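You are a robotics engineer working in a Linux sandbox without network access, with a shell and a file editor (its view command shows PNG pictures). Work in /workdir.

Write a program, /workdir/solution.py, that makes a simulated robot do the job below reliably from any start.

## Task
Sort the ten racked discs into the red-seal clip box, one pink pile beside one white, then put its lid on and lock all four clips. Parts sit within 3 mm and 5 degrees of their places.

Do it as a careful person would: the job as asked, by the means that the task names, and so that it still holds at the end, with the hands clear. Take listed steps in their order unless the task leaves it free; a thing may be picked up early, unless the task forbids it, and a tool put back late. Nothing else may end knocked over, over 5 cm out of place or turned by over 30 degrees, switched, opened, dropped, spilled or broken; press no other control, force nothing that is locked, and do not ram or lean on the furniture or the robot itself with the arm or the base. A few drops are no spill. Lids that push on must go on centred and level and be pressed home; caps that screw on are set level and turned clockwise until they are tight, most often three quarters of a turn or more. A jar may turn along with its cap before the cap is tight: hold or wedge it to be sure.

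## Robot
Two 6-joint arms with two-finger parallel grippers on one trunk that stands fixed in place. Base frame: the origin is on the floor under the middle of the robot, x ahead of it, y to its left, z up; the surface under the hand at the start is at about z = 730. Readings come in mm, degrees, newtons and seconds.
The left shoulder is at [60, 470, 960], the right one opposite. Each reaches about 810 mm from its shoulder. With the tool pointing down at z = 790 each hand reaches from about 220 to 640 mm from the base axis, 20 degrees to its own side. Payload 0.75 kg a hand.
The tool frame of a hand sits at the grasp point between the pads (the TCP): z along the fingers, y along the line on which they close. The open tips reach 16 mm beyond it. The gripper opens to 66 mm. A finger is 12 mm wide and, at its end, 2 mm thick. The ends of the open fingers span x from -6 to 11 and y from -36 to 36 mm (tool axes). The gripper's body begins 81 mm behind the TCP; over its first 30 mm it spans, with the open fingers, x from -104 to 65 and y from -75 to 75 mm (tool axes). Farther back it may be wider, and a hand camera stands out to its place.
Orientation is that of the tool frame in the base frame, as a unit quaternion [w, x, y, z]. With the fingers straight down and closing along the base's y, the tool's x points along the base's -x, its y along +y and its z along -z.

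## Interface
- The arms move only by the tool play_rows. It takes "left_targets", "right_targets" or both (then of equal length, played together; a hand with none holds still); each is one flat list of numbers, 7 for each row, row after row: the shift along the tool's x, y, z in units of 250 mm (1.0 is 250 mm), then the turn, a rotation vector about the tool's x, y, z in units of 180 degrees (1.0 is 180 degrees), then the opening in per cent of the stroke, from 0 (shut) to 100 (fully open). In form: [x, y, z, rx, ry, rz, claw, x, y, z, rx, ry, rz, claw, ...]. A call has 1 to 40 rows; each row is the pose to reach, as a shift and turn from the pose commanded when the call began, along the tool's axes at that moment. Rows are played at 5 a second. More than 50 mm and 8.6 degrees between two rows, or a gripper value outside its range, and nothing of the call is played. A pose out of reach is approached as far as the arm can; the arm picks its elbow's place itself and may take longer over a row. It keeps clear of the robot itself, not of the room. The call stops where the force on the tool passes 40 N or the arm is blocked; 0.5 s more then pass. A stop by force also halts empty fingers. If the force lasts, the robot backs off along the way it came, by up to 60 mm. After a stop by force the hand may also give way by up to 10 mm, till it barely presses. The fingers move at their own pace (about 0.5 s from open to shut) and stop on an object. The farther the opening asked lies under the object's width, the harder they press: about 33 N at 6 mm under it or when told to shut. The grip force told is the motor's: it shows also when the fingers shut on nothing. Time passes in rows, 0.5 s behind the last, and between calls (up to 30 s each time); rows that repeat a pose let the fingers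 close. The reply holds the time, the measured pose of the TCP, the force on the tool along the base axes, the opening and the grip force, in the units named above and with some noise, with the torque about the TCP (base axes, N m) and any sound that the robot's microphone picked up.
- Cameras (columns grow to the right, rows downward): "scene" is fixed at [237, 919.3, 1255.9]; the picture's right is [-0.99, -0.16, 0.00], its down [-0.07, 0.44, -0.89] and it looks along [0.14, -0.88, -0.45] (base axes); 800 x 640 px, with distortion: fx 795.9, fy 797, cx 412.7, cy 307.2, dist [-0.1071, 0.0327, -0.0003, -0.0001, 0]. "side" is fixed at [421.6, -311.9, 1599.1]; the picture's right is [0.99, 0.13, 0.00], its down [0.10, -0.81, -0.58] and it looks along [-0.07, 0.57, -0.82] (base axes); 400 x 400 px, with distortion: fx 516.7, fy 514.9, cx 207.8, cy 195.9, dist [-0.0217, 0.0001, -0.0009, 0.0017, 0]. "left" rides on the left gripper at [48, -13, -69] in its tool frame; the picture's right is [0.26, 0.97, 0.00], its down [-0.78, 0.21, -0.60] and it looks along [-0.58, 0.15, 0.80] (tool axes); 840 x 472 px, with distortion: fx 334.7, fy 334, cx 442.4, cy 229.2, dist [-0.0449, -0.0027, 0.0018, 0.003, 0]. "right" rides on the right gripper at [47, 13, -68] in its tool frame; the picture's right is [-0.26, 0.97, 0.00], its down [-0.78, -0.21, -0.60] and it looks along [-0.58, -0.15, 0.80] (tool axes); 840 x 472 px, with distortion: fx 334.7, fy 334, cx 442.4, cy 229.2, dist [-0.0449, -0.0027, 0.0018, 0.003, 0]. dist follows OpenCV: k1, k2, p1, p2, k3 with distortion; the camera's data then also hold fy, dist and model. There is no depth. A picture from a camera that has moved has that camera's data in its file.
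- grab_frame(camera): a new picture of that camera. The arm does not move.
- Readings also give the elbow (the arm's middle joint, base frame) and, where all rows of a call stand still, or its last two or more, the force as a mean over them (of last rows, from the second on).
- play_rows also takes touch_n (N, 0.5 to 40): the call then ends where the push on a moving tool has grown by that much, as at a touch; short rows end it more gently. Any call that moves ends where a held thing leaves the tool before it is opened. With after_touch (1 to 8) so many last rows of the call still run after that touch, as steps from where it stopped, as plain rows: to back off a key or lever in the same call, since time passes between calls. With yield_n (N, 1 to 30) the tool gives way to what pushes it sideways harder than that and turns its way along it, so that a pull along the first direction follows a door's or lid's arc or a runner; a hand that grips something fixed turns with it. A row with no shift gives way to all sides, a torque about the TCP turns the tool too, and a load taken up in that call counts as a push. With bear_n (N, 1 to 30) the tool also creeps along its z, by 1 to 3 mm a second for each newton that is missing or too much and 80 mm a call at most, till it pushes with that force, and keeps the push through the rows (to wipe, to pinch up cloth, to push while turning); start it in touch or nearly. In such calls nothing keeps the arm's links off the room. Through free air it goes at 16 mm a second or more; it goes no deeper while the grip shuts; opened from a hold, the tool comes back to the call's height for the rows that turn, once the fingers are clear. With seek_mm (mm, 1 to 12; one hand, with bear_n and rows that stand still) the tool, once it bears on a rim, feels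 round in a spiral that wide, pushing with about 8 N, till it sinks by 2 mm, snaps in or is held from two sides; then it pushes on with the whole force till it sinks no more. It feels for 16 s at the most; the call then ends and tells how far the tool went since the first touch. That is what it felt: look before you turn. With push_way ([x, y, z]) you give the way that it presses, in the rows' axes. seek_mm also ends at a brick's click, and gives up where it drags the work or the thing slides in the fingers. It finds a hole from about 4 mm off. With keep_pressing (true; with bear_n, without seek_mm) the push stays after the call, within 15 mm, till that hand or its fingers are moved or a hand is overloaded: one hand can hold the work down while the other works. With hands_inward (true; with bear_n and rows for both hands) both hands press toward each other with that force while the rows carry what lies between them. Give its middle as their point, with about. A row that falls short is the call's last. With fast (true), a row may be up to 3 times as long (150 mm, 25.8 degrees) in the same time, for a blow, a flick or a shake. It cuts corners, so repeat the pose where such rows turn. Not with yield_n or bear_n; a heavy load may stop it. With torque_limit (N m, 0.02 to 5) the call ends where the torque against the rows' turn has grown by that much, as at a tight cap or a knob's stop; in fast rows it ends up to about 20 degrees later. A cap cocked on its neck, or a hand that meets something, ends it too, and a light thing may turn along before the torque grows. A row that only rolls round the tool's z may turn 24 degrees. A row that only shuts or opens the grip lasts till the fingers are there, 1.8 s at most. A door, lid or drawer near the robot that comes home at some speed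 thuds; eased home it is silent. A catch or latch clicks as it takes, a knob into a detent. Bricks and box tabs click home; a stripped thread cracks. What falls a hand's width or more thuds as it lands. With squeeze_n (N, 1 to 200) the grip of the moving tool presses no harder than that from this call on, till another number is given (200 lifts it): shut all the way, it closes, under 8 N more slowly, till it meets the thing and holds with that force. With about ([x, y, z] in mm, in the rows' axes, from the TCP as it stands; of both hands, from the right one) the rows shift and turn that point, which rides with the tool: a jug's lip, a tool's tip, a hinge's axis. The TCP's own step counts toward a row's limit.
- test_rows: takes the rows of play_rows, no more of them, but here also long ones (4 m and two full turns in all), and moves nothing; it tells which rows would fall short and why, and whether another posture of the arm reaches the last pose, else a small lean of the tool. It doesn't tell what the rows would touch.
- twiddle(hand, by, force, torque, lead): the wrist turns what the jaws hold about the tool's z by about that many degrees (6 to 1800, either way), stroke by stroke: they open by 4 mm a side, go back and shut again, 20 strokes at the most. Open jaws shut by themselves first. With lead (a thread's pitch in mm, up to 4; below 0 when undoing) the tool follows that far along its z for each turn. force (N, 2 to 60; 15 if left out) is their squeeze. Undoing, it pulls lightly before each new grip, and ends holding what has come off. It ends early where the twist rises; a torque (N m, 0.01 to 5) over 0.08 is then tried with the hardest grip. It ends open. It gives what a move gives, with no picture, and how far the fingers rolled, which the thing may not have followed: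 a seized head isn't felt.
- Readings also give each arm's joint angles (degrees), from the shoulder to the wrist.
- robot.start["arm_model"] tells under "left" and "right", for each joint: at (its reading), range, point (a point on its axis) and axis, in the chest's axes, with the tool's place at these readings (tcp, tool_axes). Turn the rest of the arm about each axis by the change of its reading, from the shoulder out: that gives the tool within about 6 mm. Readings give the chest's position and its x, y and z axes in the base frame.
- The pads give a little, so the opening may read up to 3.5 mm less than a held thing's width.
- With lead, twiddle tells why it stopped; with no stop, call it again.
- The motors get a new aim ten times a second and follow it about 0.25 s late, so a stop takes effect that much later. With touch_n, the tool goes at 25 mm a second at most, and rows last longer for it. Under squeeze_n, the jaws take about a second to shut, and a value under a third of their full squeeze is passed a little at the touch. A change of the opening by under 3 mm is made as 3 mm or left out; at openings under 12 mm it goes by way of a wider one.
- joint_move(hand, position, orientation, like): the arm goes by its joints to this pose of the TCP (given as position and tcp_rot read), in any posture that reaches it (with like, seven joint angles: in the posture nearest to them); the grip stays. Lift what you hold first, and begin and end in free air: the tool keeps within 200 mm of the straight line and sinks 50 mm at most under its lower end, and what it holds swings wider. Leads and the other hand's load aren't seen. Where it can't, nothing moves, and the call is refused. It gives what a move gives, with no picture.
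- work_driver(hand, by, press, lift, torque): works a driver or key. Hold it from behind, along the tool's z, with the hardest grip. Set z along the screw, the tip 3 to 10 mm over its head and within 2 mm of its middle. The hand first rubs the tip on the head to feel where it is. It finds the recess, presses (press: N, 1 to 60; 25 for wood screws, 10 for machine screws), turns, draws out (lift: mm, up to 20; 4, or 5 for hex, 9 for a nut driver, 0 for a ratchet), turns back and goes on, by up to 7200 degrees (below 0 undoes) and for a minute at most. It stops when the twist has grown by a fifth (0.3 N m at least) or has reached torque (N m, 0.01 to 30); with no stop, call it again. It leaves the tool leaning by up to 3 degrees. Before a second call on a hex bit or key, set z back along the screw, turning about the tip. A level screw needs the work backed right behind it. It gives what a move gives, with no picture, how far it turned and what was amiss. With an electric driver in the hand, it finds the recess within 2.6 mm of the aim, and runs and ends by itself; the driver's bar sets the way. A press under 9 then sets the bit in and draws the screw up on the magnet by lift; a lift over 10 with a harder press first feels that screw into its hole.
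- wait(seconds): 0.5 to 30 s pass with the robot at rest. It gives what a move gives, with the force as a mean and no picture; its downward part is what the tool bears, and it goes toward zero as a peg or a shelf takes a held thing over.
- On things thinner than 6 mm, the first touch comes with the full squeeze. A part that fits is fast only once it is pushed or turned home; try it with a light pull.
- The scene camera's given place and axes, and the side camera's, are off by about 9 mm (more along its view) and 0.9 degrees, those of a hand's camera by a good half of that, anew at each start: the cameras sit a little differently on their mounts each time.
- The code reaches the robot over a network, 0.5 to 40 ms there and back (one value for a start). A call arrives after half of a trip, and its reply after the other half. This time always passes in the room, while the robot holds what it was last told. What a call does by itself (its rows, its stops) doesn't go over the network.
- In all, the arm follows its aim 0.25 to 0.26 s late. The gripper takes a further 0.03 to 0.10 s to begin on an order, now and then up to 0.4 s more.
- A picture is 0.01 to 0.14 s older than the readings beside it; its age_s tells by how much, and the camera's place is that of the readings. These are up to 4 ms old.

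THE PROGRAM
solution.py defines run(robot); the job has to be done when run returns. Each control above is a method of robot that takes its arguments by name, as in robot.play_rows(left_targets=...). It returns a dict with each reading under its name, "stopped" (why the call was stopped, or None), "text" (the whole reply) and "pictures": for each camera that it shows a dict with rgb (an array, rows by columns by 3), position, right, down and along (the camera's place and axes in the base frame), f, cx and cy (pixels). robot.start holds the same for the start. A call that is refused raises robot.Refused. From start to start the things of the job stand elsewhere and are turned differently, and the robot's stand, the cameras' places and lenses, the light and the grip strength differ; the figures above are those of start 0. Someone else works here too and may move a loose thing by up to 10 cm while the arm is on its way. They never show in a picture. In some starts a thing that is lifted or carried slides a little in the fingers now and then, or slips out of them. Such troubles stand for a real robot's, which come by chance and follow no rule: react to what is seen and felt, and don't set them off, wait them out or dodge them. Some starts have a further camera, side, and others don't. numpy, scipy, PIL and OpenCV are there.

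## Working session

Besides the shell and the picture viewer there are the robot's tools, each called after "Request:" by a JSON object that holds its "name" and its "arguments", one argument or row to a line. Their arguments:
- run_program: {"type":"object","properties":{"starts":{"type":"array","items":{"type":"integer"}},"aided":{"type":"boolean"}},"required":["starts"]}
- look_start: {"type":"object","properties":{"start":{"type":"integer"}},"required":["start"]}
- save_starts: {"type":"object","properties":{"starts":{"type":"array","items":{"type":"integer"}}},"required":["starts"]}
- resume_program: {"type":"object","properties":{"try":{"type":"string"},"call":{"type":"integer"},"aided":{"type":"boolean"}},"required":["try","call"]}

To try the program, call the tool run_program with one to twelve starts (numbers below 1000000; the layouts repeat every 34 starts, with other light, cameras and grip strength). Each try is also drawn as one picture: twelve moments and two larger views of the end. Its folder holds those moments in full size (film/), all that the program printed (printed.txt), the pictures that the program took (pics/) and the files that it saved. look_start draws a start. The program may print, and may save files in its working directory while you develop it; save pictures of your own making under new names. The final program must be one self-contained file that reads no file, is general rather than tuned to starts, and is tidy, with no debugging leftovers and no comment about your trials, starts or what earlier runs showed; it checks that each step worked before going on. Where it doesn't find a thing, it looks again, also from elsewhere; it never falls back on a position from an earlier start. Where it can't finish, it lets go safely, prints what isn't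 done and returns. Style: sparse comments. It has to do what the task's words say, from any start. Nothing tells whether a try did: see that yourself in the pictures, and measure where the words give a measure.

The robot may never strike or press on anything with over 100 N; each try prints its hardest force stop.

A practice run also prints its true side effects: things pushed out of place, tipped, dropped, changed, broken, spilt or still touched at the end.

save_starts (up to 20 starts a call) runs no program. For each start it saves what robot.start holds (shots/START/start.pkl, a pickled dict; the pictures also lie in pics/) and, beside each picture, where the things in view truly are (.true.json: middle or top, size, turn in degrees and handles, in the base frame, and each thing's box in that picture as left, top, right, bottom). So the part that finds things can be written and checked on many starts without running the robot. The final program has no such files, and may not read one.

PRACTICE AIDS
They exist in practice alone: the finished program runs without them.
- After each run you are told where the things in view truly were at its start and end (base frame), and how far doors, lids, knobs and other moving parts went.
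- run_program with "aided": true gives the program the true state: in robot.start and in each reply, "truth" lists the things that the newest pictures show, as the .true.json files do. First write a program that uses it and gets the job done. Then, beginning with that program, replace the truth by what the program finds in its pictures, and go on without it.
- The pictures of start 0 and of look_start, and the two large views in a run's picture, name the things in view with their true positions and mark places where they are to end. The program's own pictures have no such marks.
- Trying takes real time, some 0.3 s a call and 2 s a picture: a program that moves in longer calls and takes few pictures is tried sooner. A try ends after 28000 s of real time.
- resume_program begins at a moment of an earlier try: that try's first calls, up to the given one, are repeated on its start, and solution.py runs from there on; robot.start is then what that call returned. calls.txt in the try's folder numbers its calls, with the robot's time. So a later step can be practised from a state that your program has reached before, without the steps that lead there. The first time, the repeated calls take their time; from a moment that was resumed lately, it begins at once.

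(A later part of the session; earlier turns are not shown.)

```bash
cd /workdir; cat dev/src/60_job.py
```

```text
# ------------------------------------------------------------------- grips

BITE = 18.0
PICKING, LOOSE, LOWERING, PINCHING = 20.0, 9.0, 28.0, 26.0
FLAP_ARC = ((12, -12), (9.5, -14), (7, -15.5), (5, -16.5), (3, -17.5), (1, -18))
LEANING = np.array([2.2, 1.2, 0.8, 2.0, 0.01, 1.5])
CLIP_TRIES = 4
SURVEY = (("left", 430, 230), ("left", 440, 60), ("left", 360, 20), ("left", 360, 200),
          ("right", 430, -70), ("right", 400, 50))
SLIDES = sorted(grid((-37, -30, -22, -12, -5, 0, 5, 12, 22, 30, 37), (-18, 0, 18), (0,)), key=norm)[1:]
PICKS = list(itertools.product((0, 180), range(-70, 71, 10)))
PILE_END = {"pink": 0, "white": 180}


def disc_grip(D, flip, lean):
    return D @ spin(0, 0, flip) @ spin(0, lean, 0) @ up(DISC_R - BITE) @ DOWN @ shift(*-TIP)


def leaning(pile, way, tilt):
    """The frame at the top of a disc that stands on the pile's edge, by the end wall if way is 0.

    Its z runs down the disc, and its y out of the upper face.
    """
    return pile @ spin(0, 0, way) @ shift(DISC_R - 0.8, 0, 0) @ spin(0, -tilt, 0) @ up(2 * DISC_R) @ spin(0, 0, -90) @ DOWN


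def disc_release(pile, height, way, tilt, flip):
    return (pile @ shift(-0.15 * height, 0, height + 1.5) @ inv(pile)
            @ leaning(pile, way, tilt) @ up(DISC_R) @ spin(0, 0, flip))


def letting_down(pile, slope, way, tilt, flip, opening=LOWERING, bite=8):
    """The tool's pose at which the disc's top rests on the lower finger at this slope."""
    top = pose(leaning(pile, way, tilt)[:3, :3], leaning(pile, way, 90 - slope)[:3, 3])
    return top @ shift(0, opening / 2 + 1, bite) @ spin(0, 0, flip) @ shift(*-TIP)


def lid_grip(end, side, flip, lean):
    """A pinch across a corner of the lid's ridge, in the lid's frame, with the outer finger the lower."""
    corner = level(72.8 * end, 45.3 * side, 4.8 * abs(np.sin(np.radians(lean))) - 2.0, np.degrees(np.arctan2(side, end)))
    return corner @ spin(0, 7, 0) @ spin(0, 0, flip) @ DOWN @ spin(0, lean, 0) @ shift(*-TIP)


def hooked(corner, height, pull):
    """The lid over its seat, with the held corner at this height and the opposite one bearing on the rim."""
    far, rise = -np.r_[corner * (LID - 7), 0], (height + 4) / 2
    tilt = np.degrees([-rise / (2 * far[1]), rise / (2 * far[0]), 0])
    return shift(*far + (*pull * corner, -4)) @ spin(*tilt) @ shift(*-far)


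def straddle(k, outer, inner, along, flip, lean):
    """The tool's pose in the lid's frame, and its opening, with one tip on the lid and one on flap k.

    The tips' places are measured outward from the flap's hinge.
    """
    out, down = outer[0] - inner, -2 - outer[1]
    middle = shift(HINGE[k % 2] + inner + out / 2, along, -2 - down / 2)
    roll = spin(0, np.degrees(np.arctan2(down, out)), 0) @ up(4.8 * abs(np.sin(np.radians(lean))))
    tool = spin(0, 0, flip) @ DOWN @ spin(0, lean, 0) @ shift(*-TIP)
    return spin(0, 0, 90 * k) @ middle @ roll @ tool, np.hypot(out, down)


# --------------------------------------------------------------------- job

class Job(Body):
    """The job as a series of steps, each chosen from the state that the last one left."""

    def __init__(self, robot):
        super().__init__(robot)
        self.uncalibrated = list(self.arms.values())
        self.counts = {"pink": 0, "white": 0}
        self.astray = []
        self.open_clips = {0, 1, 2, 3}
        self.tries = [0] * 4
        self.lid_on = self.inspected = False
        self.last = self.arms["left"]

    def next_step(self):
        world = self.world
        if self.uncalibrated:
            return self.calibrate
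        if self.lost:
            return self.survey
        if isinstance(world.disc.parent, Arm):
            return self.lay_disc
        if world.racked:
            return self.next_disc
        if isinstance(world.lid.parent, Arm):
            return self.lay_lid
        if not self.lid_on:
            return self.pick_lid
        if any(self.tries[k] < CLIP_TRIES for k in self.open_clips):
            return self.lock_clip
        return None if self.inspected else self.inspect

    def progress(self):
        return sum(self.counts.values()) + self.lid_on - len(self.open_clips)

    def work(self):
        best, idle, troubles = self.progress(), 0, 0
        while self.next_step() and idle < 24 and troubles < 9:
            try:
                self.next_step()()
            except Trouble as trouble:
                print("Trying again:", trouble)
                troubles += 1
                self.withdraw()
            idle += 1
            if self.progress() > best:
                best, idle, troubles = self.progress(), 0, 0
            for arm in self.arms.values():
                arm.whim = 3.0 * troubles
        self.finish()

    def finish(self):
        for arm in sorted(self.arms.values(), key=lambda arm: not self.held(arm)):
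            for step in (self.set_down, self.park):
                with contextlib.suppress(Trouble):
                    step(arm)
        missing = 2 * len(SLOTS) - sum(self.counts.values())
        if missing:
            print(f"Not done: {missing} of the discs are not on their piles.")
        for colour in self.astray:
            print(f"Perhaps not done: the {colour} pile was not seen lying in its place.")
        if not self.lid_on:
            print("Not done: the lid is not on the box.")
        if self.open_clips:
            print(f"Not done: {len(self.open_clips)} of the clips are not locked.")

    def set_down(self, arm):
        """Lowers what the hand still holds to a free spot on the table and lets it go."""
        held, options = self.held(arm), []
        if not held:
            return
        for x, y, yaw, flip in grid(range(260, 561, 60), range(-300, 481, 60), range(0, 360, 90), (0, 180)):
            spot = level(x, y, TABLE, yaw)
            T = (spot @ up(10) if held.kind == "lid" else disc_release(spot, 2, 0, 40, flip)) @ inv(held.local)
            options.append((0, [T, up(70) @ T], T))
        best = choose(arm, self.room(arm), options, PINCHING, need=1, ample=2)
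        if not best:
            raise Trouble("there is no free spot on the table")
        self.travel(arm, up(70) @ best[1])
        self.straight(arm, best[1], step=6)
        self.grip(arm, PINCHING)
        self.world.place(held, held.pose)
        self.rise(arm, 70)

    def withdraw(self):
        world = self.world
        for arm in self.arms.values():
            if arm.pose[2, 3] < 950:
                with contextlib.suppress(Trouble):
                    self.rise(arm, 50, step=10)
        if not isinstance(world.disc.parent, Arm):
            world.drop_disc()

    # Finding things

    def calibrate(self):
        """Finds how a hand's camera sits, from its own fingers against the wall."""
        arm = self.uncalibrated[0]
        best = 0, arm.given_mount
        for y, tilt, roll in ((300, 35, 0), (200, 45, 30), (380, 25, -30)):
            self.go(arm, shift(380, y * np.sign(arm.shoulder[1]), 1050) @ DOWN @ spin(0, -tilt, 0) @ spin(0, 0, roll))
            shots = []
            for opening in (22, 44, 66):
                self.grip(arm, opening, 4)
                shots.append((View(arm.side, self.robot.grab_frame(camera=arm.side)["pictures"][arm.side]), arm.opening))
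            mount, share = fit_mount(shots, arm.given_mount)
            best = max(best, (share, mount), key=lambda fit: fit[0])
            if share > 0.92:
                break
        self.world.place(self.world.cameras[arm.side], best[1], parent=arm)
        self.uncalibrated.remove(arm)

    def look(self, arm):
        """Takes a picture, and seeks what is no longer in its place. Returns the things seen."""
        world, view = self.world, self.picture(arm.side)
        held = self.held(arm)
        if held:
            world.doubt(held, 0.03 * SLIDING[held.kind])
        seen = world.update(view)
        if held is world.lid and held not in seen and world.follow_slide(view, held):
            seen.append(held)
        if held is world.disc and world.box in seen:
            self.watch_disc()
        for thing in (world.lid, *world.racks, world.box):
            if thing.parent is None and thing.tracked:
                if thing not in seen and self.seek(view, thing):
                    seen.append(thing)
                thing.misses = 0 if thing in seen else thing.misses + (thing.visible >= 40)
        world.read_colours(view, seen)
        self.view = view
        return seen

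    def watch_disc(self):
        """The hand sees its disc edge on, so it takes the scene camera to show a slide in the fingers."""
        world, T = self.world, self.world.disc.pose
        if abs(unit(world.cameras["scene"].pose[:3, 3] - T[:3, 3]) @ T[:3, 1]) > 0.25:
            view = self.picture("scene")
            if len(world.update(view, world.loose)) >= 2:
                world.follow_slide(view, world.disc)

    def seek(self, view, thing):
        """Looks for a thing near its last place and, in a survey, all over the table."""
        world = self.world
        if thing.local is None:
            return (thing is world.lid or world.lid.local is not None) and world.find(view, thing)
        if (thing.visible >= 50 or self.lost) and world.find(view, thing, thing.pose):
            return True
        if self.lost and thing is world.lid and not self.lid_on:
            return any(world.find(view, thing, height=TABLE + z) for z in (LID_ON_TABLE, LID_ON_BLOCK, LID_ON_BOX))
        return self.lost and thing.misses >= 2 and world.find(view, thing)

    def viewpoint(self, arm, target, distance, R, opening, tried=()):
        """A free pose, turned about as by R, from which the hand's camera looks down on the target."""
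        world, options = self.world, []
        aside = -0.6 * np.sign(world.lid.local[1, 3]) if world.lid.parent is arm else 0
        for tilt, yaw in itertools.product(grid(*[(-30, -15, 0, 15, 30)] * 2, (0,)), range(0, 360, 30)):
            T = sighting(turn(tilt) @ turn(yaw * Z) @ R, world.cameras[arm.side].local, target, distance, aside)
            slant = np.degrees(np.arccos(np.clip(-T[2, 2], -1, 1)))
            cost = norm(tilt) / 10 + min(yaw, 360 - yaw) / 10 + max(slant - 15, 0) / 4
            options.append((cost + 15 * sum(gap(T, old)[1] < 45 for old in tried), [T], T))
        best = choose(arm, self.room(arm), options, max(arm.opening, opening or 0), need=8, ample=20)

    def survey(self):
        """Looks over the whole table with both hands."""
        world, seen = self.world, set()
        wanted = {world.box, world.lid, *(disc.rack for disc in world.racked)}
        wanted = {thing for thing in wanted if thing.parent is None and thing.tracked}
        for distance, yaw in ((420, 0), (360, 30), (450, -30)):
            for side, x, y in SURVEY:
                arm = self.arms[side]
                opening = None if self.held(arm) else STROKE
                T = self.viewpoint(arm, (x, y, TABLE), distance, turn(yaw * Z) @ DOWN[:3, :3], opening)
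                if T is not None:
                    self.travel(arm, T, opening)
                    now = self.look(arm)
                    seen.update(now)
                    if world.block_pose is None and world.lid in now:
                        world.find_wall(self.view)
            if all(thing in seen and thing.misses < 2 for thing in wanted):
                break
        else:
            raise Trouble("not everything was found on the table")
        self.lost = False
        if world.block_pose is None:
            world.block_pose = world.lid.pose @ up(-LID_ON_BLOCK)
            if not world.wall_score:
                world.place(world.wall, shift(world.lid.pose[0, 3] + 75, 0, TABLE))

    def sight(self, arm, thing, R, opening=None):
        """Looks at a thing from above with the tool turned about as by R; if need be, from other places."""
        tried = []
        for distance in (220, 290, 360, 260):
            target = thing.pose[:3, 3] + (BOX[2] if thing is self.world.box else 0) * Z
            T = self.viewpoint(arm, target, distance, R, opening, tried)
            if T is not None:
                tried.append(T)
                self.travel(arm, T, opening)
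                seen = self.look(arm)
                if thing in seen and thing.count >= 35:
                    return seen
        self.lost = True
        raise Trouble(f"the {thing.kind} is not where it was")

    def arrive(self, arm, goal, thing, opening=None, sign=None):
        """Travels to goal(), over a thing, and makes sure that the thing, or a sign of it, is still there."""
        aimed = goal()
        self.travel(arm, aimed, opening)
        if (sign or thing) not in self.look(arm):
            self.sight(arm, thing, aimed[:3, :3])
            if gap(aimed, goal())[0] < 15:
                self.travel(arm, goal())
                self.look(arm)
        if gap(aimed, goal())[0] >= 15:
            raise Trouble(f"the {thing.kind} has moved")

    def approach(self, arm, goal, heights, wanted=()):
        """Comes down to goal(0) in stages, and corrects the aim from a picture at each."""
        for height in heights:
            self.straight(arm, goal(height), step=10)
            self.nudge(arm, goal(height), within=1.2, tries=2)
            aimed, seen = goal(height), self.look(arm)
            count, visible = (sum(thing.count for thing in wanted), sum(thing.visible for thing in wanted))
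            if not set(wanted) & set(seen) and count < 0.8 * visible:
                raise Trouble(f"the {wanted[0].kind} was lost from sight")
            if gap(aimed, goal(height))[0] > 8:
                raise Trouble("the aim has shifted")
        self.nudge(arm, goal(heights[-1]))

    # Making room

    def least_move(self, thing, reachable):
        """A short move of a thing over the table after which reachable() holds."""
        start = thing.local
        for needed in SLIDES:
            move = needed + 4 * unit(needed)
            thing.local = shift(*move) @ start
            allowed = (thing is self.world.lid or norm(thing.slid + move) < 45) and not crowded(self.world, thing)
            thing.local = shift(*needed) @ start
            helps = allowed and reachable()
            thing.local = start
            if helps:
                return move
        raise Trouble(f"no arm reaches far enough at the {thing.kind}")

    def check_move(self, arm, thing, move):
        """Lifts the hand off a thing that it has moved, and sees how far it went."""
        start = thing.pose
        self.rise(arm, 55, step=9)
        self.world.place(thing, shift(*move) @ start, 6 * RESTING)
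        self.sight(arm, thing, arm.pose[:3, :3])
        thing.slid += thing.pose[:3, 3] - start[:3, 3]

    def drag(self, arm, disc, plan):
        """Draws a rack along by one of its discs, to where the others are within reach."""
        world, rack = self.world, disc.rack
        move = self.least_move(rack, lambda: self.plan_pick(arm, Room(world), disc, [plan]) and self.within_reach(rack))
< truncated lines 323-448 >
...ve, take = min(choices, key=lambda choice: choice[0])
        grip = inv(give @ world.disc.local) @ take
        self.travel(giver, give)
        self.look(giver)

        def goal(back):
            return world.disc.pose @ grip @ up(-back)

        self.go(taker, goal(70), 30)
        self.look(taker)
        self.approach(taker, goal, (30, 0), [world.disc])
        self.take_disc(taker)
        self.grip(giver, 26)
        self.straight(giver, giver.pose @ up(-60), step=12)
        self.look(taker)

    def lay_disc(self):
        world = self.world
        arm, colour = world.disc.parent, world.current.colour
        best = self.plan_lay(arm, colour, world.disc.local)
        if not best:
            return self.hand_over(arm)

        def goal(height=75):
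            return disc_release(world.box.pose @ self.pile_frame(colour), height, *best[1]) @ inv(world.disc.local)

        self.arrive(arm, goal, world.box)
        if world.current.colour != colour:
            return
        self.approach(arm, goal, (20, 0), [world.box, *world.piles.values()])
        R, (way, tilt, flip) = arm.pose[:3, :3], best[1]
        pile = world.box.pose @ self.pile_frame(colour)
        aside = shift(np.clip(TIP[0] - world.disc.local[0, 3], -4, 4), 0, 0)
        rise = DISC_PITCH * (max(self.counts.values()) - self.counts[colour])
        slopes = np.linspace(74 - tilt, np.degrees(np.arcsin((13 + rise) / (2 * DISC_R))), 6)
        top = self.pile_frame(colour) @ up(DISC_T / 2) @ spin(90, 0, 0)
        self.grip(arm, LOOSE, 2)
        self.counts[colour] += 1
        world.place(world.disc, inv(world.box.pose) @ leaning(pile, way, 90 - slopes[-1]) @ up(DISC_R), LEANING, world.box)
        with contextlib.suppress(Trouble):
            # The fingers open wide only once they are away from the end wall.
            self.straight(arm, letting_down(pile, slopes[0], way, tilt, flip, LOOSE, 14) @ aside, step=6, rest=0)
            self.straight(arm, *[letting_down(pile, slope, way, tilt, flip) @ aside for slope in slopes[1:]],
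                          step=6, opening=LOWERING)
            self.steer_disc(arm, pile @ spin(0, 0, way))
        world.drop_disc()
        world.place(world.piles[colour], top, (3, 0.2, 3, 0.2, 0.01, 0.2), world.box)
        back = arm.pose @ up(-14)
        self.straight(arm, back, step=5, rest=0)
        self.straight(arm, lifted(arm, back, 60, 0.15 * arm.stretched), step=20)
        self.check_piles(arm, R)

    def check_piles(self, arm, R):
        """Looks into the box, from several sides if need be, and notes the piles that are not in their places."""
        world = self.world
        self.astray = [colour for colour, count in self.counts.items() if count]
        for yaw in (0, 50, -50):
            self.sight(arm, world.box, turn(yaw * Z) @ R, STROKE)
            self.astray = [c for c in self.astray if world.piles[c].count < 10 or world.piles[c].share < 0.35]
            if not self.astray:
                return

    def steer_disc(self, arm, pile):
        """Rolls a disc that leans on the finger along the end wall, till it is over the middle of its pile."""
        world = self.world
        pile = inv(world.box.pose) @ pile
        for _ in range(3):
            if arm.stretched or world.disc not in self.look(arm):
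                return
            frame = world.box.pose @ pile
            disc, finger = ((inv(frame) @ T)[1, 3] for T in (world.disc.pose, arm.pose @ shift(*TIP)))
            move = np.clip(-2 * disc, 2 * (disc - finger - 6), 2 * (disc - finger + 6))
            if abs(disc) < 0.7 or move * disc > -0.5:
                return
            self.straight(arm, shift(*move * frame[:3, 1]) @ arm.pose, step=2, rest=2)
            world.place(world.disc, shift(*move / 2 * pile[:3, 1]) @ world.disc.local, 0.6 * LEANING, world.box)

    # Lid

    def lid_seat(self, half_turn):
        return self.world.box.pose @ spin(0, 0, half_turn) @ up(LID_ON_BOX)

    def lid_misfit(self):
        """How far the lid's highest corner lies above its seat."""
        corners = grid((-1, 1), (-1, 1), (0,)) * (*LID - 5, 1)
        return apply(self.world.lid.pose, corners)[:, 2].max() - TABLE - LID_ON_BOX

    def plan_seating(self, arm, room, held):
        corner, options = np.sign(apply(inv(held), TIP)[:2]), []
        for half_turn in (0, 180):
            low, high = (self.lid_seat(half_turn) @ hooked(corner, h, 0) @ inv(held) for h in (3, 20))
            options.append((0, [low, high, up(35) @ high], (half_turn, corner)))
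        return choose(arm, room, options, PINCHING)

    def plan_lid(self, arm):
        world, options = self.world, []
        rooms = Room(world, [world.lid, world.box]), Room(world, [world.lid])
        for plan in itertools.product((1, -1), (1, -1), (90, -90), range(-30, 31, 10)):
            grip = lid_grip(*plan)
            cost = abs(plan[3]) / 3 + 8 * (inv(grip)[1, 3] * arm.given_mount[1, 3] > 0)
            G = world.lid.pose @ grip
            pick = choose(arm, rooms[int(world.lid.height < TABLE + BOX[2])], [(cost, [G, up(50) @ G], 0)], PINCHING)
            lay = pick and self.plan_seating(arm, rooms[0], inv(grip))
            if lay:
                options.append((pick[0] + lay[0], arm, plan))
        return options

    def pick_lid(self):
        world = self.world
        options = [option for arm in self.arms.values() for option in self.plan_lid(arm)]
        if not options:
            raise Trouble("no arm reaches both the lid and the box")
        _, arm, plan = min(options, key=lambda option: option[0])

        def goal(height=50):
            return up(height) @ world.lid.pose @ lid_grip(*plan)

        self.arrive(arm, goal, world.lid, PINCHING)
        self.approach(arm, goal, (24, 9), [world.lid])
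        for height in (5, 2, 0):
            self.nudge(arm, goal(height), within=0.3, tries=1)
        self.send(arm, [arm.command] * 6, [23, 20, 17, 0, 0, 0])
        if not 8 < arm.opening < 20:
            self.grip(arm, PINCHING)
            raise Trouble("the fingers missed the lid's ridge")
        if world.lid.height == TABLE + LID_ON_BLOCK:
            world.block_pose = world.lid.pose @ up(-LID_ON_BLOCK)
        self.lid_slides(arm)
        world.box.tracked = True
        self.rise(arm, 15, step=4, rest=0)
        self.rise(arm, 40, step=10, rest=2)
        self.look(arm)

    def lid_slides(self, arm):
        """The lid is in the fingers, and may have turned about the pinch."""
        world = self.world
        local = inv(arm.pose) @ world.lid.pose
        world.place(world.lid, local, (0.3,) * 6, arm)
        A = adjoint(shift(*-TIP) @ local)
        world.cover[world.block[world.lid], world.block[world.lid]] += A @ np.diag(np.square((1.5, 0.8, 0.6, 4, 4, 3))) @ A.T

    def lay_lid(self):
        """Hooks the lid's far corner over the rim, draws it back against the box and lets the rest down."""
        world = self.world
        arm = world.lid.parent
        best = self.plan_seating(arm, Room(world, [world.box]), world.lid.local)
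        if not best:
            raise Trouble("the box is out of the arm's reach")
        half_turn, corner = best[1]

        def goal(lift, height=20, pull=-3.5):
            return up(lift) @ self.lid_seat(half_turn) @ hooked(corner, height, pull) @ inv(world.lid.local)

        before = world.box.pose
        for yaw in (0, 40, -40, 80):
            seen = self.sight(arm, world.box, turn(yaw * Z) @ goal(0, 3)[:3, :3])
            if world.lid in seen and world.lid.share > 0.85:
                break
            world.doubt(world.lid, 0.5 * SLIDING["lid"])
        if gap(before, world.box.pose)[0] > 10:
            raise Trouble("the box has moved")
        self.travel(arm, goal(35))
        self.look(arm)
        self.approach(arm, goal, (16,))
        self.snaps = 0
        for stage in ((8, 20, -3.5), (0, 20, -3.5), (0, 20, 3), (0, 12, 3.7), (0, 7, 4.2), (0, 3, 4.5)):
            self.straight(arm, goal(*stage), step=3)
            self.nudge(arm, goal(*stage), within=0.8, tries=1)
        self.grip(arm, PINCHING - 2)
        world.place(world.lid, self.lid_seat(half_turn) @ shift(*3.5 * corner, 1), (3, 3, 3, 2, 2, 2))
        world.doubt(world.box, 4 * RESTING)
        world.lid.height, world.box.tracked = TABLE + LID_ON_BOX, False
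        for pile in world.piles.values():
            pile.tracked = False
        self.rise(arm, 40, step=8)
        if not self.lid_seated(arm) and not any(self.rub_lid(arm, radius) for radius in (4, 6)):
            raise Trouble("the lid is not seated")
        self.lid_on = True
        world.place(world.lid, level(*world.lid.pose[:2, 3], world.lid.height, heading(world.lid.pose)), RESTING)
        world.place(world.box, up(-LID_ON_BOX), parent=world.lid)

    def lid_seated(self, arm):
        """The lid snaps as it drops over the rim, and then lies low and level."""
        for yaw in (0, 60):
            self.sight(arm, self.world.lid, turn(yaw * Z) @ arm.pose[:3, :3], STROKE)
        return self.lid_misfit() < (2.2 if self.snaps else 0.5)

    def rub_lid(self, arm, radius):
        """Circles a lid that rests on the rim under both fingertips. Returns whether that has seated it."""
        world = self.world
        grips = [level(0, 0, -1, yaw) @ DOWN @ shift(*-TIP) for yaw in (90, -90)]

        def middle():
            off = (heading(world.box.pose) - heading(world.lid.pose) + 90) % 180 - 90
            return level(*world.lid.pose[:2, 3], TABLE + LID_ON_BOX, heading(world.lid.pose)), np.clip(off, -4, 4)

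        options = [(0, [middle()[0] @ G, up(45) @ middle()[0] @ G], G) for G in grips]
        best = choose(arm, Room(world, [world.lid, world.box]), options, 60)
        if not best or self.lid_misfit() > 9:
            return False
        self.arrive(arm, lambda: up(45) @ middle()[0] @ best[1], world.lid, 60)
        (L, off), angles = middle(), np.radians(np.arange(0, 720, 20))
        self.straight(arm, up(2) @ L @ best[1], step=6)
        circles = [level(radius * np.cos(a), radius * np.sin(a), 0, off + 0.75 * radius * np.sin(2.5 * a)) for a in angles]
        for part in ([np.eye(4)] * 3, circles[:18], circles[18:] + [np.eye(4)] * 2):
            self.push(arm, [arm.bearing(L @ T @ best[1], -4 * Z) for T in part], [60] * len(part))
        self.rise(arm, 45, step=9)
        world.doubt(world.lid, (3, 3, 2, 1, 1, 2))
        return self.lid_seated(arm)

    # Clips

    def plan_clips(self):
        """Ways to lock the open clips, as (cost, arm, clip, plan)."""
        world, choices = self.world, []
        L, room = world.lid.pose, Room(world, [world.lid, world.box])
        for arm, k in itertools.product(self.arms.values(), (k for k in self.open_clips if self.tries[k] < CLIP_TRIES)):
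            spread, options = FLAP_HALF[k % 2] - 22, []
            for plan in itertools.product((-48, -38), (0, -spread, spread), (90, -90), range(-40, 41, 10)):
                (first, wide), (last, narrow) = (straddle(k, outer, *plan) for outer in (FLAP_ARC[0], FLAP_ARC[-1]))
                cost = (48 + plan[0]) / 10 + abs(plan[1]) / 8 + abs(plan[3]) / 5
                options.append((cost, [L @ last @ up(-45), L @ last, L @ first, up(45) @ L @ first], plan))
            best = choose(arm, room, options, (50, 50, 62, 62))
            if best:
                choices.append((best[0] + 4 * (arm is not self.last) + 20 * self.tries[k], arm, k, best[1]))
        return choices

    def squeeze_flap(self, arm, k, plan):
        """One finger holds the lid down while the other folds the flap and squeezes it. Returns whether it clicked."""
        L, clicks = self.world.lid.pose, self.clicks
        outward = (L @ spin(0, 0, 90 * k))[:3, 0]

        def stage(outer, inner, press):
            grip, width = straddle(k, outer, inner, *plan[1:])
            return arm.bearing(L @ grip, -press * (Z + (12 - outer[0]) / 90 * outward)), width

        with contextlib.suppress(Trouble):
            self.push(arm, *zip(*(stage(FLAP_ARC[0], plan[0], press) for press in (0, 3, 6, 9, 12, 15, 17))))
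            for outer in FLAP_ARC[1:]:
                command, width = stage(outer, plan[0], 20)
                self.push(arm, [command], [width])
            for squeeze in (3, 6):
                if self.clicks == clicks:
                    self.push(arm, [command], [width - squeeze])
            for depth, press in ((20, 22), (21.5, 24), (22.5, 25)):
                if self.clicks == clicks:
                    inner = 2 - np.sqrt(max(arm.opening, 32) ** 2 - (depth - 2) ** 2)
                    command = stage((2, -depth), inner, press)[0]
                    self.push(arm, [(arm.command + command) / 2] + [command] * 2, [arm.opening - 6.5] * 3)
        # The squeeze is let off first, and without opening the fingers: a jerk of the box would scatter the piles.
        with contextlib.suppress(Trouble):
            self.ease_off(arm)
        return self.clicks > clicks

    def ease_off(self, arm):
        self.push(arm, [arm.command], [arm.opening])
        self.push(arm, np.linspace(arm.command, arm.bearing(arm.pose, 0 * Z), 11)[1:], [arm.asked] * 10)

    def lock_clip(self):
        world, choices = self.world, self.plan_clips()
        if not choices:
            return self.slide(world.lid, self.plan_clips)
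        _, arm, k, plan = min(choices, key=lambda choice: choice[0])
        self.last = arm
        grip, width = straddle(k, FLAP_ARC[0], *plan)

        def goal(height=45):
            return up(height) @ world.lid.pose @ grip

        self.arrive(arm, goal, world.lid, width)
        self.approach(arm, goal, (24,), [world.lid])
        self.straight(arm, goal(0), step=4)
        self.tries[k] += 1
        self.inspected = False
        world.doubt(world.lid, 4 * RESTING)
        if self.squeeze_flap(arm, k, plan):
            self.open_clips.remove(k)
        self.straight(arm, arm.pose @ up(-15), step=1.5, rest=0)
        self.straight(arm, arm.pose @ up(-30), step=9)
        self.look(arm)
        if k in self.open_clips:
            raise Trouble("a clip did not click")

    def inspect(self):
        """Looks down on the box to see that no flap has sprung open again."""
        world, arm, hazes = self.world, self.last, {k: [] for k in range(4)}
        for yaw in (0, 60, -60, 120, -120):
            self.sight(arm, world.lid, turn(yaw * Z) @ DOWN[:3, :3], STROKE)
            for k, seen in hazes.items():
                haze = flap_haze(self.view, world.lid.pose, k, world.wall.pose)
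                seen += [] if haze is None else [haze]
            if min(map(len, hazes.values())) >= 2:
                break
        for k, seen in hazes.items():
            if sum(haze > 0.18 for haze in seen) >= max(2, len(seen) / 2):
                self.open_clips.add(k)
                self.tries[k] = max(self.tries[k], CLIP_TRIES - 2)
        self.inspected = True


def run(robot):
    Job(robot).work()
```

```bash
cd /workdir; sed -n 320,452p dev/src/60_job.py; cat dev/src/50_robot.py
```

```text
        """Draws a rack along by one of its discs, to where the others are within reach."""
        world, rack = self.world, disc.rack
        move = self.least_move(rack, lambda: self.plan_pick(arm, Room(world), disc, [plan]) and self.within_reach(rack))
        self.reach_disc(arm, disc, plan)
        with contextlib.suppress(Trouble):
            self.grip(arm, 0, 4)
            self.straight(arm, shift(*move + Z) @ arm.pose, step=3, rest=2)
        self.grip(arm, PICKING)
        world.drop_disc()
        self.check_move(arm, rack, move)

    def slide(self, thing, reachable):
        """Slides a thing, by both fingertips on its top, to where reachable() holds."""
        world, move = self.world, self.least_move(thing, reachable)
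        spots = [(0, 0, -2)] if thing is world.lid else [(0, y, RACK[2]) for y in (-18, 18, -54, 54)]
        grips = [level(*spot, yaw) @ DOWN @ shift(*-TIP) for spot in spots for yaw in range(0, 360, 30)]
        options = [(0, [thing.pose @ G, shift(*move) @ thing.pose @ G, up(45) @ thing.pose @ G], G) for G in grips]
        room = Room(world, [thing, *(t for t in world.loose if t.parent is thing)])
        choices = [(*best, arm) for arm in self.arms.values() if (best := choose(arm, room, options, 40))]
        if not choices:
            raise Trouble(f"no arm reaches the {thing.kind}")
        _, grip, arm = min(choices, key=lambda choice: choice[0])
        self.arrive(arm, lambda: up(45) @ thing.pose @ grip, thing, 40)
        start, force = thing.pose, -10 * Z + 4 * unit(move)
        self.straight(arm, start @ grip, step=6)
        commands = [arm.bearing(shift(*share * move) @ start @ grip, force) for share in np.linspace(0, 1, 10)]
        self.push(arm, commands, [40] * len(commands))
        self.check_move(arm, thing, move)

    # Discs

    def pile_frame(self, colour):
        """The frame on top of a pile, with x toward its end of the box."""
        return spin(0, 0, PILE_END[colour]) @ shift(PILE_X, 0, BOX_FLOOR + DISC_PITCH * self.counts[colour])

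    def plan_pick(self, arm, room, disc, plans=PICKS):
        options, seated, drawn = [], disc.drawn(0), up(45) @ disc.drawn(30)
        for plan in plans:
            G = disc_grip(seated, *plan)
            options.append((abs(plan[1]) / 15 + max(abs(plan[1]) - 40, 0) / 6, [G, up(75) @ G, disc_grip(drawn, *plan)], plan))
        return choose(arm, room, options, PICKING, need=3)

    def plan_lay(self, arm, colour, held):
        pile, options = self.world.box.pose @ self.pile_frame(colour), []
        for plan in itertools.product((0, -15, 15, -30, 30), range(0, 41, 8), (0, 180)):
            poses = [disc_release(pile, h, *plan) @ inv(held) for h in (75, 0)]
            poses += [letting_down(pile, slope, *plan) for slope in (63 - plan[1], 16)]
            options.append((abs(plan[0]) / 3 + abs(plan[1] - 26) / 6, poses, plan))
        return choose(arm, Room(self.world), options, (2, 6, LOWERING, LOWERING), need=2, ample=7)

    def plan_discs(self):
        """The best way to each racked disc that is within reach, as (cost, arm, disc, plan), the easiest first."""
        world, choices, room = self.world, [], Room(self.world)
        lays = {(arm, colour): self.plan_lay(arm, colour, shift(*TIP + (DISC_R - BITE) * Z))
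                for arm in self.arms.values() for colour in self.counts}
        for disc in world.racked:
            ways = []
            for arm in self.arms.values():
                pick, lay = self.plan_pick(arm, room, disc), lays[arm, disc.colour]
                if pick:
                    ways.append((pick[0] + (lay[0] if lay else 30) + 4 * (arm is not self.last), arm, disc, pick[1]))
            choices += sorted(ways, key=lambda way: way[0])[:1]
        return sorted(choices, key=lambda choice: choice[0])

    def within_reach(self, rack):
        room = Room(self.world)
        return all(any(self.plan_pick(arm, room, disc) for arm in self.arms.values())
                   for disc in self.world.racked if disc.rack is rack)

    def take_disc(self, arm):
        self.grip(arm, 0, 4)
        centre = (inv(arm.pose) @ self.world.disc.pose)[:3, 3] * (1, 0, 1)
        self.world.place(self.world.disc, shift(*centre), (1.5, 0.4, 1.0, 0.6, 0.01, 0.6), arm)

    def reach_disc(self, arm, disc, plan):
        """Brings the open fingers to either side of a racked disc."""
        world = self.world
        self.last, world.current = arm, disc
        world.place(world.disc, disc.seat, (1.5, 1, 0.5, 1.5, 0.01, 0.8), disc.rack)

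        def goal(height=75):
            tip = apply(disc_grip(world.disc.pose, *plan), TIP) + height * Z
            return pose(disc_grip(disc.drawn(0), *plan)[:3, :3], tip) @ shift(*-TIP)

        self.arrive(arm, goal, disc.rack, PICKING, world.disc)
        self.approach(arm, goal, (28, 0), [world.disc, disc.rack])

    def next_disc(self):
        """Picks the easiest disc, but keeps one in each rack till last, to draw the rack along by if need be."""
        racked, choices = self.world.racked, [choice[1:] for choice in self.plan_discs()]
        for i, (arm, disc, plan) in enumerate(choices):
            spare = any(other.rack is disc.rack for _, other, _ in choices[:i])
            if spare or sum(other.rack is disc.rack for other in racked) == 1:
                return self.pick_disc(arm, disc, plan)
        if choices:
            return self.drag(*choices[0])
        return self.slide(racked[0].rack, lambda: self.within_reach(racked[0].rack))

    def pick_disc(self, arm, disc, plan):
        world = self.world
        self.reach_disc(arm, disc, plan)
        self.take_disc(arm)
        world.racked.remove(disc)
        hold = inv(disc.drawn(0)) @ arm.pose
        self.straight(arm, *[disc.drawn(height) @ hold for height in (5, 10, 15, 21, 30)], step=10, rest=0)
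        self.rise(arm, 45, step=20, rest=2)
        if world.disc not in self.look(arm) and arm.opening < 0.1:
            world.racked.append(disc)
            world.drop_disc()
            raise Trouble("the fingers came up empty")

    def hand_over(self, giver):
        """Passes the disc to the other hand, in the air between the two."""
        world, choices = self.world, []
        taker = next(arm for arm in self.arms.values() if arm is not giver)
        sign, room = np.sign(giver.shoulder[1]), Room(world)
        held = shift(*world.disc.local[:3, 3])
        for y, yaw in itertools.product((-40, 0, 40), (-15, 0, 15)):
            centre = level(360, y, 930, 90 + yaw)
            gives = [(0, [T], T) for T in (centre @ spin(0, 60 * sign, 0) @ spin(0, 0, flip) @ DOWN @ inv(held)
                                           for flip in (0, 180))]
            takes = [(0, [G, G @ up(-70)], G) for G in (disc_grip(centre, 0, -60 * sign),
                                                        disc_grip(centre, 180, 60 * sign))]
            give, take = choose(giver, room, gives, 26), choose(taker, room, takes, 30)
            if give and take:
                choices.append((give[0] + take[0], give[1], take[1]))
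        if not choices:
            raise Trouble("the hands cannot meet")
        _, give, take = min(choices, key=lambda choice: choice[0])
        grip = inv(give @ world.disc.local) @ take
        self.travel(giver, give)
        self.look(giver)



# ------------------------------------------------------- moving and looking

class Body:
    """Moves the arms and takes pictures, keeping the world estimate up to date."""

    def __init__(self, robot):
        self.robot = robot
        self.arms = {side: Arm(side, robot.start) for side in SIDES}
        self.world = World(self.arms, View("scene", robot.start["pictures"]["scene"]))
        self.parked = set()
        self.clicks = self.snaps = 0
        self.lost = True

    def take(self, reply):
        self.clicks += reply["text"].count("click")
        self.snaps += reply["text"].count("snap")
        for arm in self.arms.values():
            before = arm.joints
            arm.read(reply)
            self.world.travelled(arm, arm.joints - before)

    def send(self, arm, commands, openings, pressing=False):
        """Plays joint commands; raises Trouble if the arm was stopped or fell short."""
        self.parked.discard(arm)
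        try:
            reply = self.robot.play_rows(**{arm.side + "_targets": arm.rows(commands, openings)})
        except self.robot.Refused as refusal:
            raise Trouble(f"a move was refused ({refusal})") from None
        self.take(reply)
        arm.command, arm.asked = commands[-1], openings[-1]
        if "left the tool" in (reply["stopped"] or ""):
            self.lose(self.held(arm))
        resting = arm.joints - arm.lags(arm.joints).mean(0)
        length, angle = gap(arm.forward(resting), arm.forward(arm.command))
        if reply["stopped"] or (not pressing and (length > 22 or angle > 7)):
            arm.command, arm.in_step = arm.joints if reply["stopped"] else resting, False
            raise Trouble(f"the {arm.side} arm did not get there ({reply['stopped'] or 'it fell short'})")

    def push(self, arm, commands, openings):
        """Plays commands that lie beyond what the tool touches."""
        rows = [(q, opening) for a, b, opening in zip([arm.command, *commands], commands, openings)
                for q in dense(arm, [a, b])]
        self.send(arm, *zip(*rows), pressing=True)

    def resync(self, arm):
        """In free air, gives an absolute command, so that later rows start from a known pose."""
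        command = arm.joints - arm.lags(arm.joints).mean(0)
        T = arm.forward(command)
        x, y, z, w = Rotation.from_matrix(T[:3, :3]).as_quat().tolist()
        try:
            self.take(self.robot.joint_move(hand=arm.side, position=T[:3, 3].tolist(), orientation=[w, x, y, z]))
        except self.robot.Refused:
            return
        arm.command, arm.in_step = command, True

    def follow(self, arm, path, opening=None, rest=1):
        """Leads an arm along a path of readings."""
        commands = arm.commands(path)
        commands = dense(arm, [arm.command] + commands) + commands[-1:] * rest
        for i in range(0, len(commands), 40):
            part = commands[i:i + 40]
            self.send(arm, part, [arm.asked if opening is None else opening] * len(part))

    def straight(self, arm, *goals, step=12.0, **options):
        """Moves the tool straight through true poses, step mm a row."""
        path = []
        for start, goal in zip((arm.pose, *goals), goals):
            length, angle = gap(start, goal)
            n = int(max(1, np.ceil(length / step), np.ceil(angle / min(6, step / 2))))
            path += [arm.aim(blend(start, goal, i / n)) for i in range(1, n + 1)]
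        if any(abs(b - a).max() > 35 or b[2] < 5 for a, b in zip([arm.joints] + path, path)):
            raise Trouble("a straight move is out of the arm's reach")
        self.follow(arm, path, **options)

    def rise(self, arm, height, **options):
        """Lifts the tool straight up, or a little inward where the arm is nearly stretched."""
        self.straight(arm, lifted(arm, arm.pose, height, 0.15 * arm.stretched), **options)

    def nudge(self, arm, goal, within=0.6, tries=3):
        """Brings the tool to a true pose nearby, in free air, learning the joints' lag on the way."""
        for _ in range(tries):
            before, wanted = arm.joints, arm.aim(goal)
            if norm(apply(arm.pose, TIP) - apply(goal, TIP)) < within and gap(arm.pose, goal)[1] < min(within, 0.6):
                return
            self.straight(arm, goal, step=6, rest=2)
            miss = np.clip(arm.joints - wanted, -0.6, 0.6) * (abs(wanted - before) > 0.03)
            share = np.where(wanted > before, [[0.8], [0.2]], [[0.2], [0.8]])
            arm.trim = np.clip(arm.trim + share * miss, -1.2, 1.2)

    def grip(self, arm, opening, rows=3):
        self.send(arm, [arm.command] * rows, [opening] * rows)

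    def held(self, arm):
        return next((t for t in (self.world.disc, self.world.lid) if t.parent is arm), None)

    def lose(self, thing):
        """Notes that a thing has slipped out of the fingers."""
        world = self.world
        if thing is world.disc:
            world.drop_disc()
        elif thing is world.lid:
            world.place(thing, level(*thing.pose[:2, 3], thing.height, heading(thing.pose)), 10 * RESTING)
            self.lost = True

    def room(self, arm, skip=()):
        return Room(self.world, skip, self.held(arm))

    def travel(self, arm, goal, opening=None):
        """Takes the tool to a true pose round whatever is in the way, the other arm parked."""
        for other in self.arms.values():
            if other is not arm:
                self.park(other)
        self.go(arm, goal, opening)

    def go(self, arm, goal, opening=None):
        if not arm.in_step:
            self.resync(arm)
        wide = max(arm.opening, opening or 0)
        path = route(arm, self.room(arm), arm.aim(goal), wide)
        last = path[-1] - path[-2]
        self.follow(arm, path[:-1] + [path[-1] - share * last for share in (0.4, 0.12, 0)], opening, rest=2)

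    def park(self, arm):
        if arm not in self.parked:
            self.go(arm, shift(250, arm.shoulder[1], 1080) @ DOWN)
            self.parked.add(arm)

    def picture(self, name):
        view = View(name, self.robot.grab_frame(camera=name)["pictures"][name])
        self.world.predict(view)
        for arm in self.arms.values():
            to_camera = inv(view.pose) @ arm.pose
            for hull, sign in itertools.product(FINGER_HULLS, (1, -1)):
                view.hide(apply(to_camera, (hull + arm.opening / 2 * Y) * (1, sign, 1)))
            if arm.side != name:
                for solid in PALM:
                    view.hide(apply(to_camera, solid.points))
                joints = (arm.shoulder - 100 * Z, arm.shoulder, arm.elbow(arm.joints), apply(arm.pose, -HAND * Z))
                for ends in zip(joints, joints[1:]):
                    view.hide(apply(inv(view.pose), np.vstack([end + grid(*[(-35, 35)] * 3) for end in ends])))
        return view


def dense(arm, commands):
    """Fills in commands so that no row is too long; the first is left out."""
    out = []
    for a, b in zip(commands, commands[1:]):
        length, angle = gap(arm.forward(a), arm.forward(b))
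        n = int(max(1, np.ceil(length / 44), np.ceil(angle / 7.8)))
        out += [b] if n == 1 else dense(arm, [a + (b - a) * i / n for i in range(n + 1)])
    return out
```

```bash
cd /workdir; cat dev/src/20_arm.py; cat dev/p5.py; cat dev/mk.sh; cat dev/full.py
```

```text
# -------------------------------------------------------------------- arms

UPPER, FORE, HAND, KINK = np.hypot(300, 60), 300.0, 200.0, np.degrees(np.arctan2(60, 300))
STROKE = 66.0
JOINT_LOW = np.array([-170, -95, 22, -165, 14, -166])
JOINT_HIGH = np.array([170, 72 + KINK, 160, 165, 118, 166])
JOINT_MIDDLE = np.array([0, 30, 90, 0, 60, 0])
STIFFNESS = np.array([67, 250, 230, 30, 50, 8.0])
# Errors of the readings: joint offsets, joint gains, a shift of the tool, and a rest that varies with posture.
REST_DOUBT = np.array([0.07, 0.06, 0.07, 0.14, 0.14, 0.14])
ARM_DOUBT = np.r_[1.8, 1.2, 1.5, 3.5, 4.0, 3.0, [0.7] * 6, 0.7, 0.7, 3.0, REST_DOUBT]


def about(axis, angle):
    c, s = np.cos(np.radians(angle)), np.sin(np.radians(angle))
    return np.array([[c, 0, s], [0, 1, 0], [-s, 0, c]] if axis == "y" else [[c, -s, 0], [s, c, 0], [0, 0, 1]])


class Arm:
    """Kinematics of one arm, and what is known of how it differs from its readings."""

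    def __init__(self, side, start):
        self.side = side
        self.shoulder = np.add(start["chest position"], start["arm_model"][side]["point"][1])
        self.read(start)
        self.command = self.joints.copy()
        self.asked = self.opening
        self.given_mount = inv(self.forward(self.joints)) @ View(side, start["pictures"][side]).given
        self.error = np.zeros(len(ARM_DOUBT))
        self.trim = np.zeros((2, 6))
        self.in_step = False
        self.whim = 0.0

    def read(self, reply):
        w, x, y, z = reply[self.side + "_tcp_rot"]
        T = pose(Rotation.from_quat([x, y, z, w]).as_matrix(), reply[self.side + "_position"])
        self.joints = self.inverse(T)
        self.opening = reply[self.side + "_gripper_width"]
        self.force = np.array(reply[self.side + "_wrist_force"])

    def elbow(self, q):
        return self.shoulder + about("z", q[0]) @ about("y", q[1])[:, 2] * UPPER

    def forward(self, q):
        R = about("z", q[0]) @ about("y", q[1] + q[2])
        wrist = self.elbow(q) + R[:, 2] * FORE
        R = R @ about("z", q[3]) @ about("y", q[4]) @ about("z", q[5])
        return pose(R, wrist + R[:, 2] * HAND)

    def inverse(self, T):
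        """Joint angles with the elbow up; out of reach, those of the stretched arm."""
        w = T[:3, 3] - T[:3, 2] * HAND - self.shoulder
        waist, out = np.degrees(np.arctan2(w[1], w[0])), np.hypot(w[0], w[1])
        bend = np.arccos(np.clip((w @ w - UPPER ** 2 - FORE ** 2) / (2 * UPPER * FORE), -1, 1))
        lean = np.arctan2(out, w[2]) - np.arctan2(FORE * np.sin(bend), UPPER + FORE * np.cos(bend))
        M = (about("z", waist) @ about("y", np.degrees(lean + bend))).T @ T[:3, :3]
        return np.r_[waist, np.degrees([lean, bend, np.arctan2(M[1, 2], M[0, 2]),
                                        np.arccos(np.clip(M[2, 2], -1, 1)), np.arctan2(M[2, 1], -M[2, 0])])]

    def true_joints(self, q, error):
        return q + error[:6] + error[6:12] * np.radians(q - JOINT_MIDDLE) + error[15:]

    def true_pose(self, q):
        return self.forward(self.true_joints(q, self.error)) @ shift(*self.error[12:15])

    @property
    def pose(self):
        return self.true_pose(self.joints)

    @property
    def stretched(self):
        return self.joints[2] < JOINT_LOW[2]

    def locate(self, change):
        """The tool's true pose with a change to the errors, and how it varies with them."""
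        error = self.error + change
        q, end = self.true_joints(self.joints, error), shift(*error[12:15])
        T = self.forward(q) @ end
        J = np.array([untwist(inv(T) @ self.forward(q + 0.01 * e) @ end) / 0.01 for e in np.eye(6)]).T
        return T, np.c_[J, J * np.radians(self.joints - JOINT_MIDDLE), np.eye(6, 3), J]

    def aim(self, T):
        """The readings at which the tool truly has pose T."""
        q = wanted = self.inverse(T @ shift(*-self.error[12:15]))
        for _ in range(2):
            q = q + wanted - self.true_joints(q, self.error)
        return q

    def reaches(self, q):
        return bool((q > JOINT_LOW).all() and (q < JOINT_HIGH).all())

    def bearing(self, T, force):
        """The command at which the fingertips, held up at pose T, press with this force."""
        q = self.aim(T)
        at = apply(self.forward(q), TIP)
        J = np.array([apply(self.forward(q + 0.01 * e), TIP) - at for e in np.eye(6)]) / np.radians(10)
        return q - self.lags(q).mean(0) + np.degrees(J @ force / STIFFNESS)

    def lags(self, q):
        """How far each joint rests from its command after turning forward, and after turning back."""
        def energy(q):
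            T = self.forward(q)
            return 1.2 * self.elbow(q)[2] + 0.5 * apply(T, (0, 0, -HAND))[2] + 0.9 * apply(T, (-8, 0, -110))[2]

        rest = energy(q)
        load = np.array([rest - energy(q + 0.01 * e) for e in np.eye(6)]) / np.radians(0.01) / 300
        middle = np.array([0, 0.22, 0.16, 0, -0.05, 0]) + load * (0, 0.31, 0.21, 2.6, 1.5, 0)
        play = np.array([0.17, 0.4, 0.5, 0.25, 0.27, 0.2]) + load * (0, 0.13, 0, 0, 0, 0)
        return np.array([middle - play, middle + play]) + self.trim

    def commands(self, path):
        """Commands that lead the sticky joints along a path of readings."""
        q, command, out = self.joints.copy(), self.command.copy(), []
        for i, goal in enumerate(path):
            if i % 4 == 0 or i == len(path) - 1:
                lags = self.lags(goal)
            moves = abs(goal - q) > 0.03
            command = np.where(moves, goal - np.where(goal > q, lags[0], lags[1]), command)
            q = np.where(moves, goal, q)
            out.append(command)
        return out

    def rows(self, commands, openings):
        home = inv(self.forward(self.command))
        rows = []
        for q, opening in zip(commands, openings):
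            step = untwist(home @ self.forward(q))
            rows += [*step[:3] / 250, *step[3:] / 180, np.clip(100 * opening / STROKE, 0, 100)]
        return [float(v) for v in rows]
class E(Dbg):
    on=False
    def state(j,arm):
        j.robot.grab_frame(camera='scene'); T=j.robot.things
        B=[t for t in T if t['name']=='red-seal clip box']
        if not B: return None
        B=B[0]; F=level(*B['centre'],B['yaw']); ds=sorted((apply(inv(F),t['centre']) for t in T if t['name']=='greeting disc'),key=lambda p:(p[0]>0,p[2]))
        return F,B['tilt'],np.array([np.mean([d[:2] for d in ds if d[0]*s>0] or [[np.nan]*2],0) for s in (1,-1)])
    def send(s,arm,commands,openings,pressing=False):
        Dbg.send(s,arm,commands,openings,pressing); rep=s.robot.reply
        if s.on:
            g=rep[arm.side+'_grasp_force']
            if s.again and pressing and g>12 and not s.faked: s.clicks+=1; s.faked=True
            n=s.state(arm)
            if n and s.prev:
                d,a=gap(s.prev[0],n[0]); sl=np.nanmax(norm(n[2]-s.prev[2],axis=1))
                F=inv(s.L0)@arm.pose; tin=min((apply(F,TIP+q*arm.opening/2*Y) for q in(1,-1)),key=lambda p:p[0]); bx=(s.L0[:3,:3].T@(n[0]-s.first[0])[:3,3])[0]
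                if s.faked or s.clicks>s.c0: s.trace.append(f"|o{arm.opening:.1f}/{arm.asked:.1f} g{g:.0f} f{arm.force[2]:.0f} in{tin[0]:.1f},{tin[2]:.1f} b{bx:.0f}"+(f'[{d:.0f}mm {a:.0f}d t{n[1]} s{sl:.1f}]' if d>2.5 or a>2.5 or sl>1.5 or n[1]>0 else '')+'C'*('click' in rep['text']))
            s.prev=n or s.prev
    def approach(s,arm,*a):
        super().approach(arm,*a); s.on=True; s.first=s.prev=s.state(arm); s.trace=[]; s.faked=False; s.c0=s.clicks; s.L0=s.world.lid.pose
    def squeeze_flap(s,arm,k,plan):
        s.L0=s.world.lid.pose@spin(0,0,90*k)@shift(HINGE[k%2],0,0); s.again=k in s.done; s.done.add(k); s.what=f'{arm.side[0]} k{k} {plan}'; return super().squeeze_flap(arm,k,plan)
    def ease_off(s,arm):
        v=VARS[s.nv%len(VARS)]; s.nv+=1; s.what+=f' V{v}'
        if v is not None: s.push(arm,[arm.command],[arm.opening+v])
        P=np.linspace(arm.command,arm.bearing(arm.pose,0*Z),19)[1:]
        for part in (P[:9],P[9:]): s.push(arm,part,[arm.asked]*9)
VARS=[0,-1.5,None,-2.5,-1]
def trials(robot,run,n,rounds):
    j=revive(robot,f'/workdir/runs/{run}/s{n:04d}.pkl'); j.__class__=E; j.done=set(); j.nv=0; j.again=False; j.save=lambda name:0
    for r in range(rounds):
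        j.open_clips={0,1,2,3}; j.tries=[0]*4
        for a in j.arms.values(): a.whim=2.0*(r>0)
        for _ in range(6):
            if not j.open_clips: break
            j.first=None
            try: j.lock_clip()
            except Trouble as e: log('J TROUBLE',e); j.on=False; j.withdraw()
            j.on=False
            if j.first and j.prev:
                log('J',j.what,'%.0fmm %.0fd'%gap(j.first[0],j.prev[0]),'slip %.1f'%np.nanmax(norm(j.prev[2]-j.first[2],axis=1)),' '.join(j.trace))
STATES={583:('063_start113',505),548:('062_start111',474),647:('060_start114',517),572:('060_start103',446)}
def run(robot):
    t=robot.start['time_s']; guarded(lambda: trials(robot,*STATES[min(STATES,key=lambda k:abs(k-t))],4))
#!/bin/bash
cd /workdir; cat dev/src/*.py dev/aid.py dev/clipaid.py dev/$1.py > solution.py
def run(robot):
    guarded(Dbg(Proxy(robot)).work)
```

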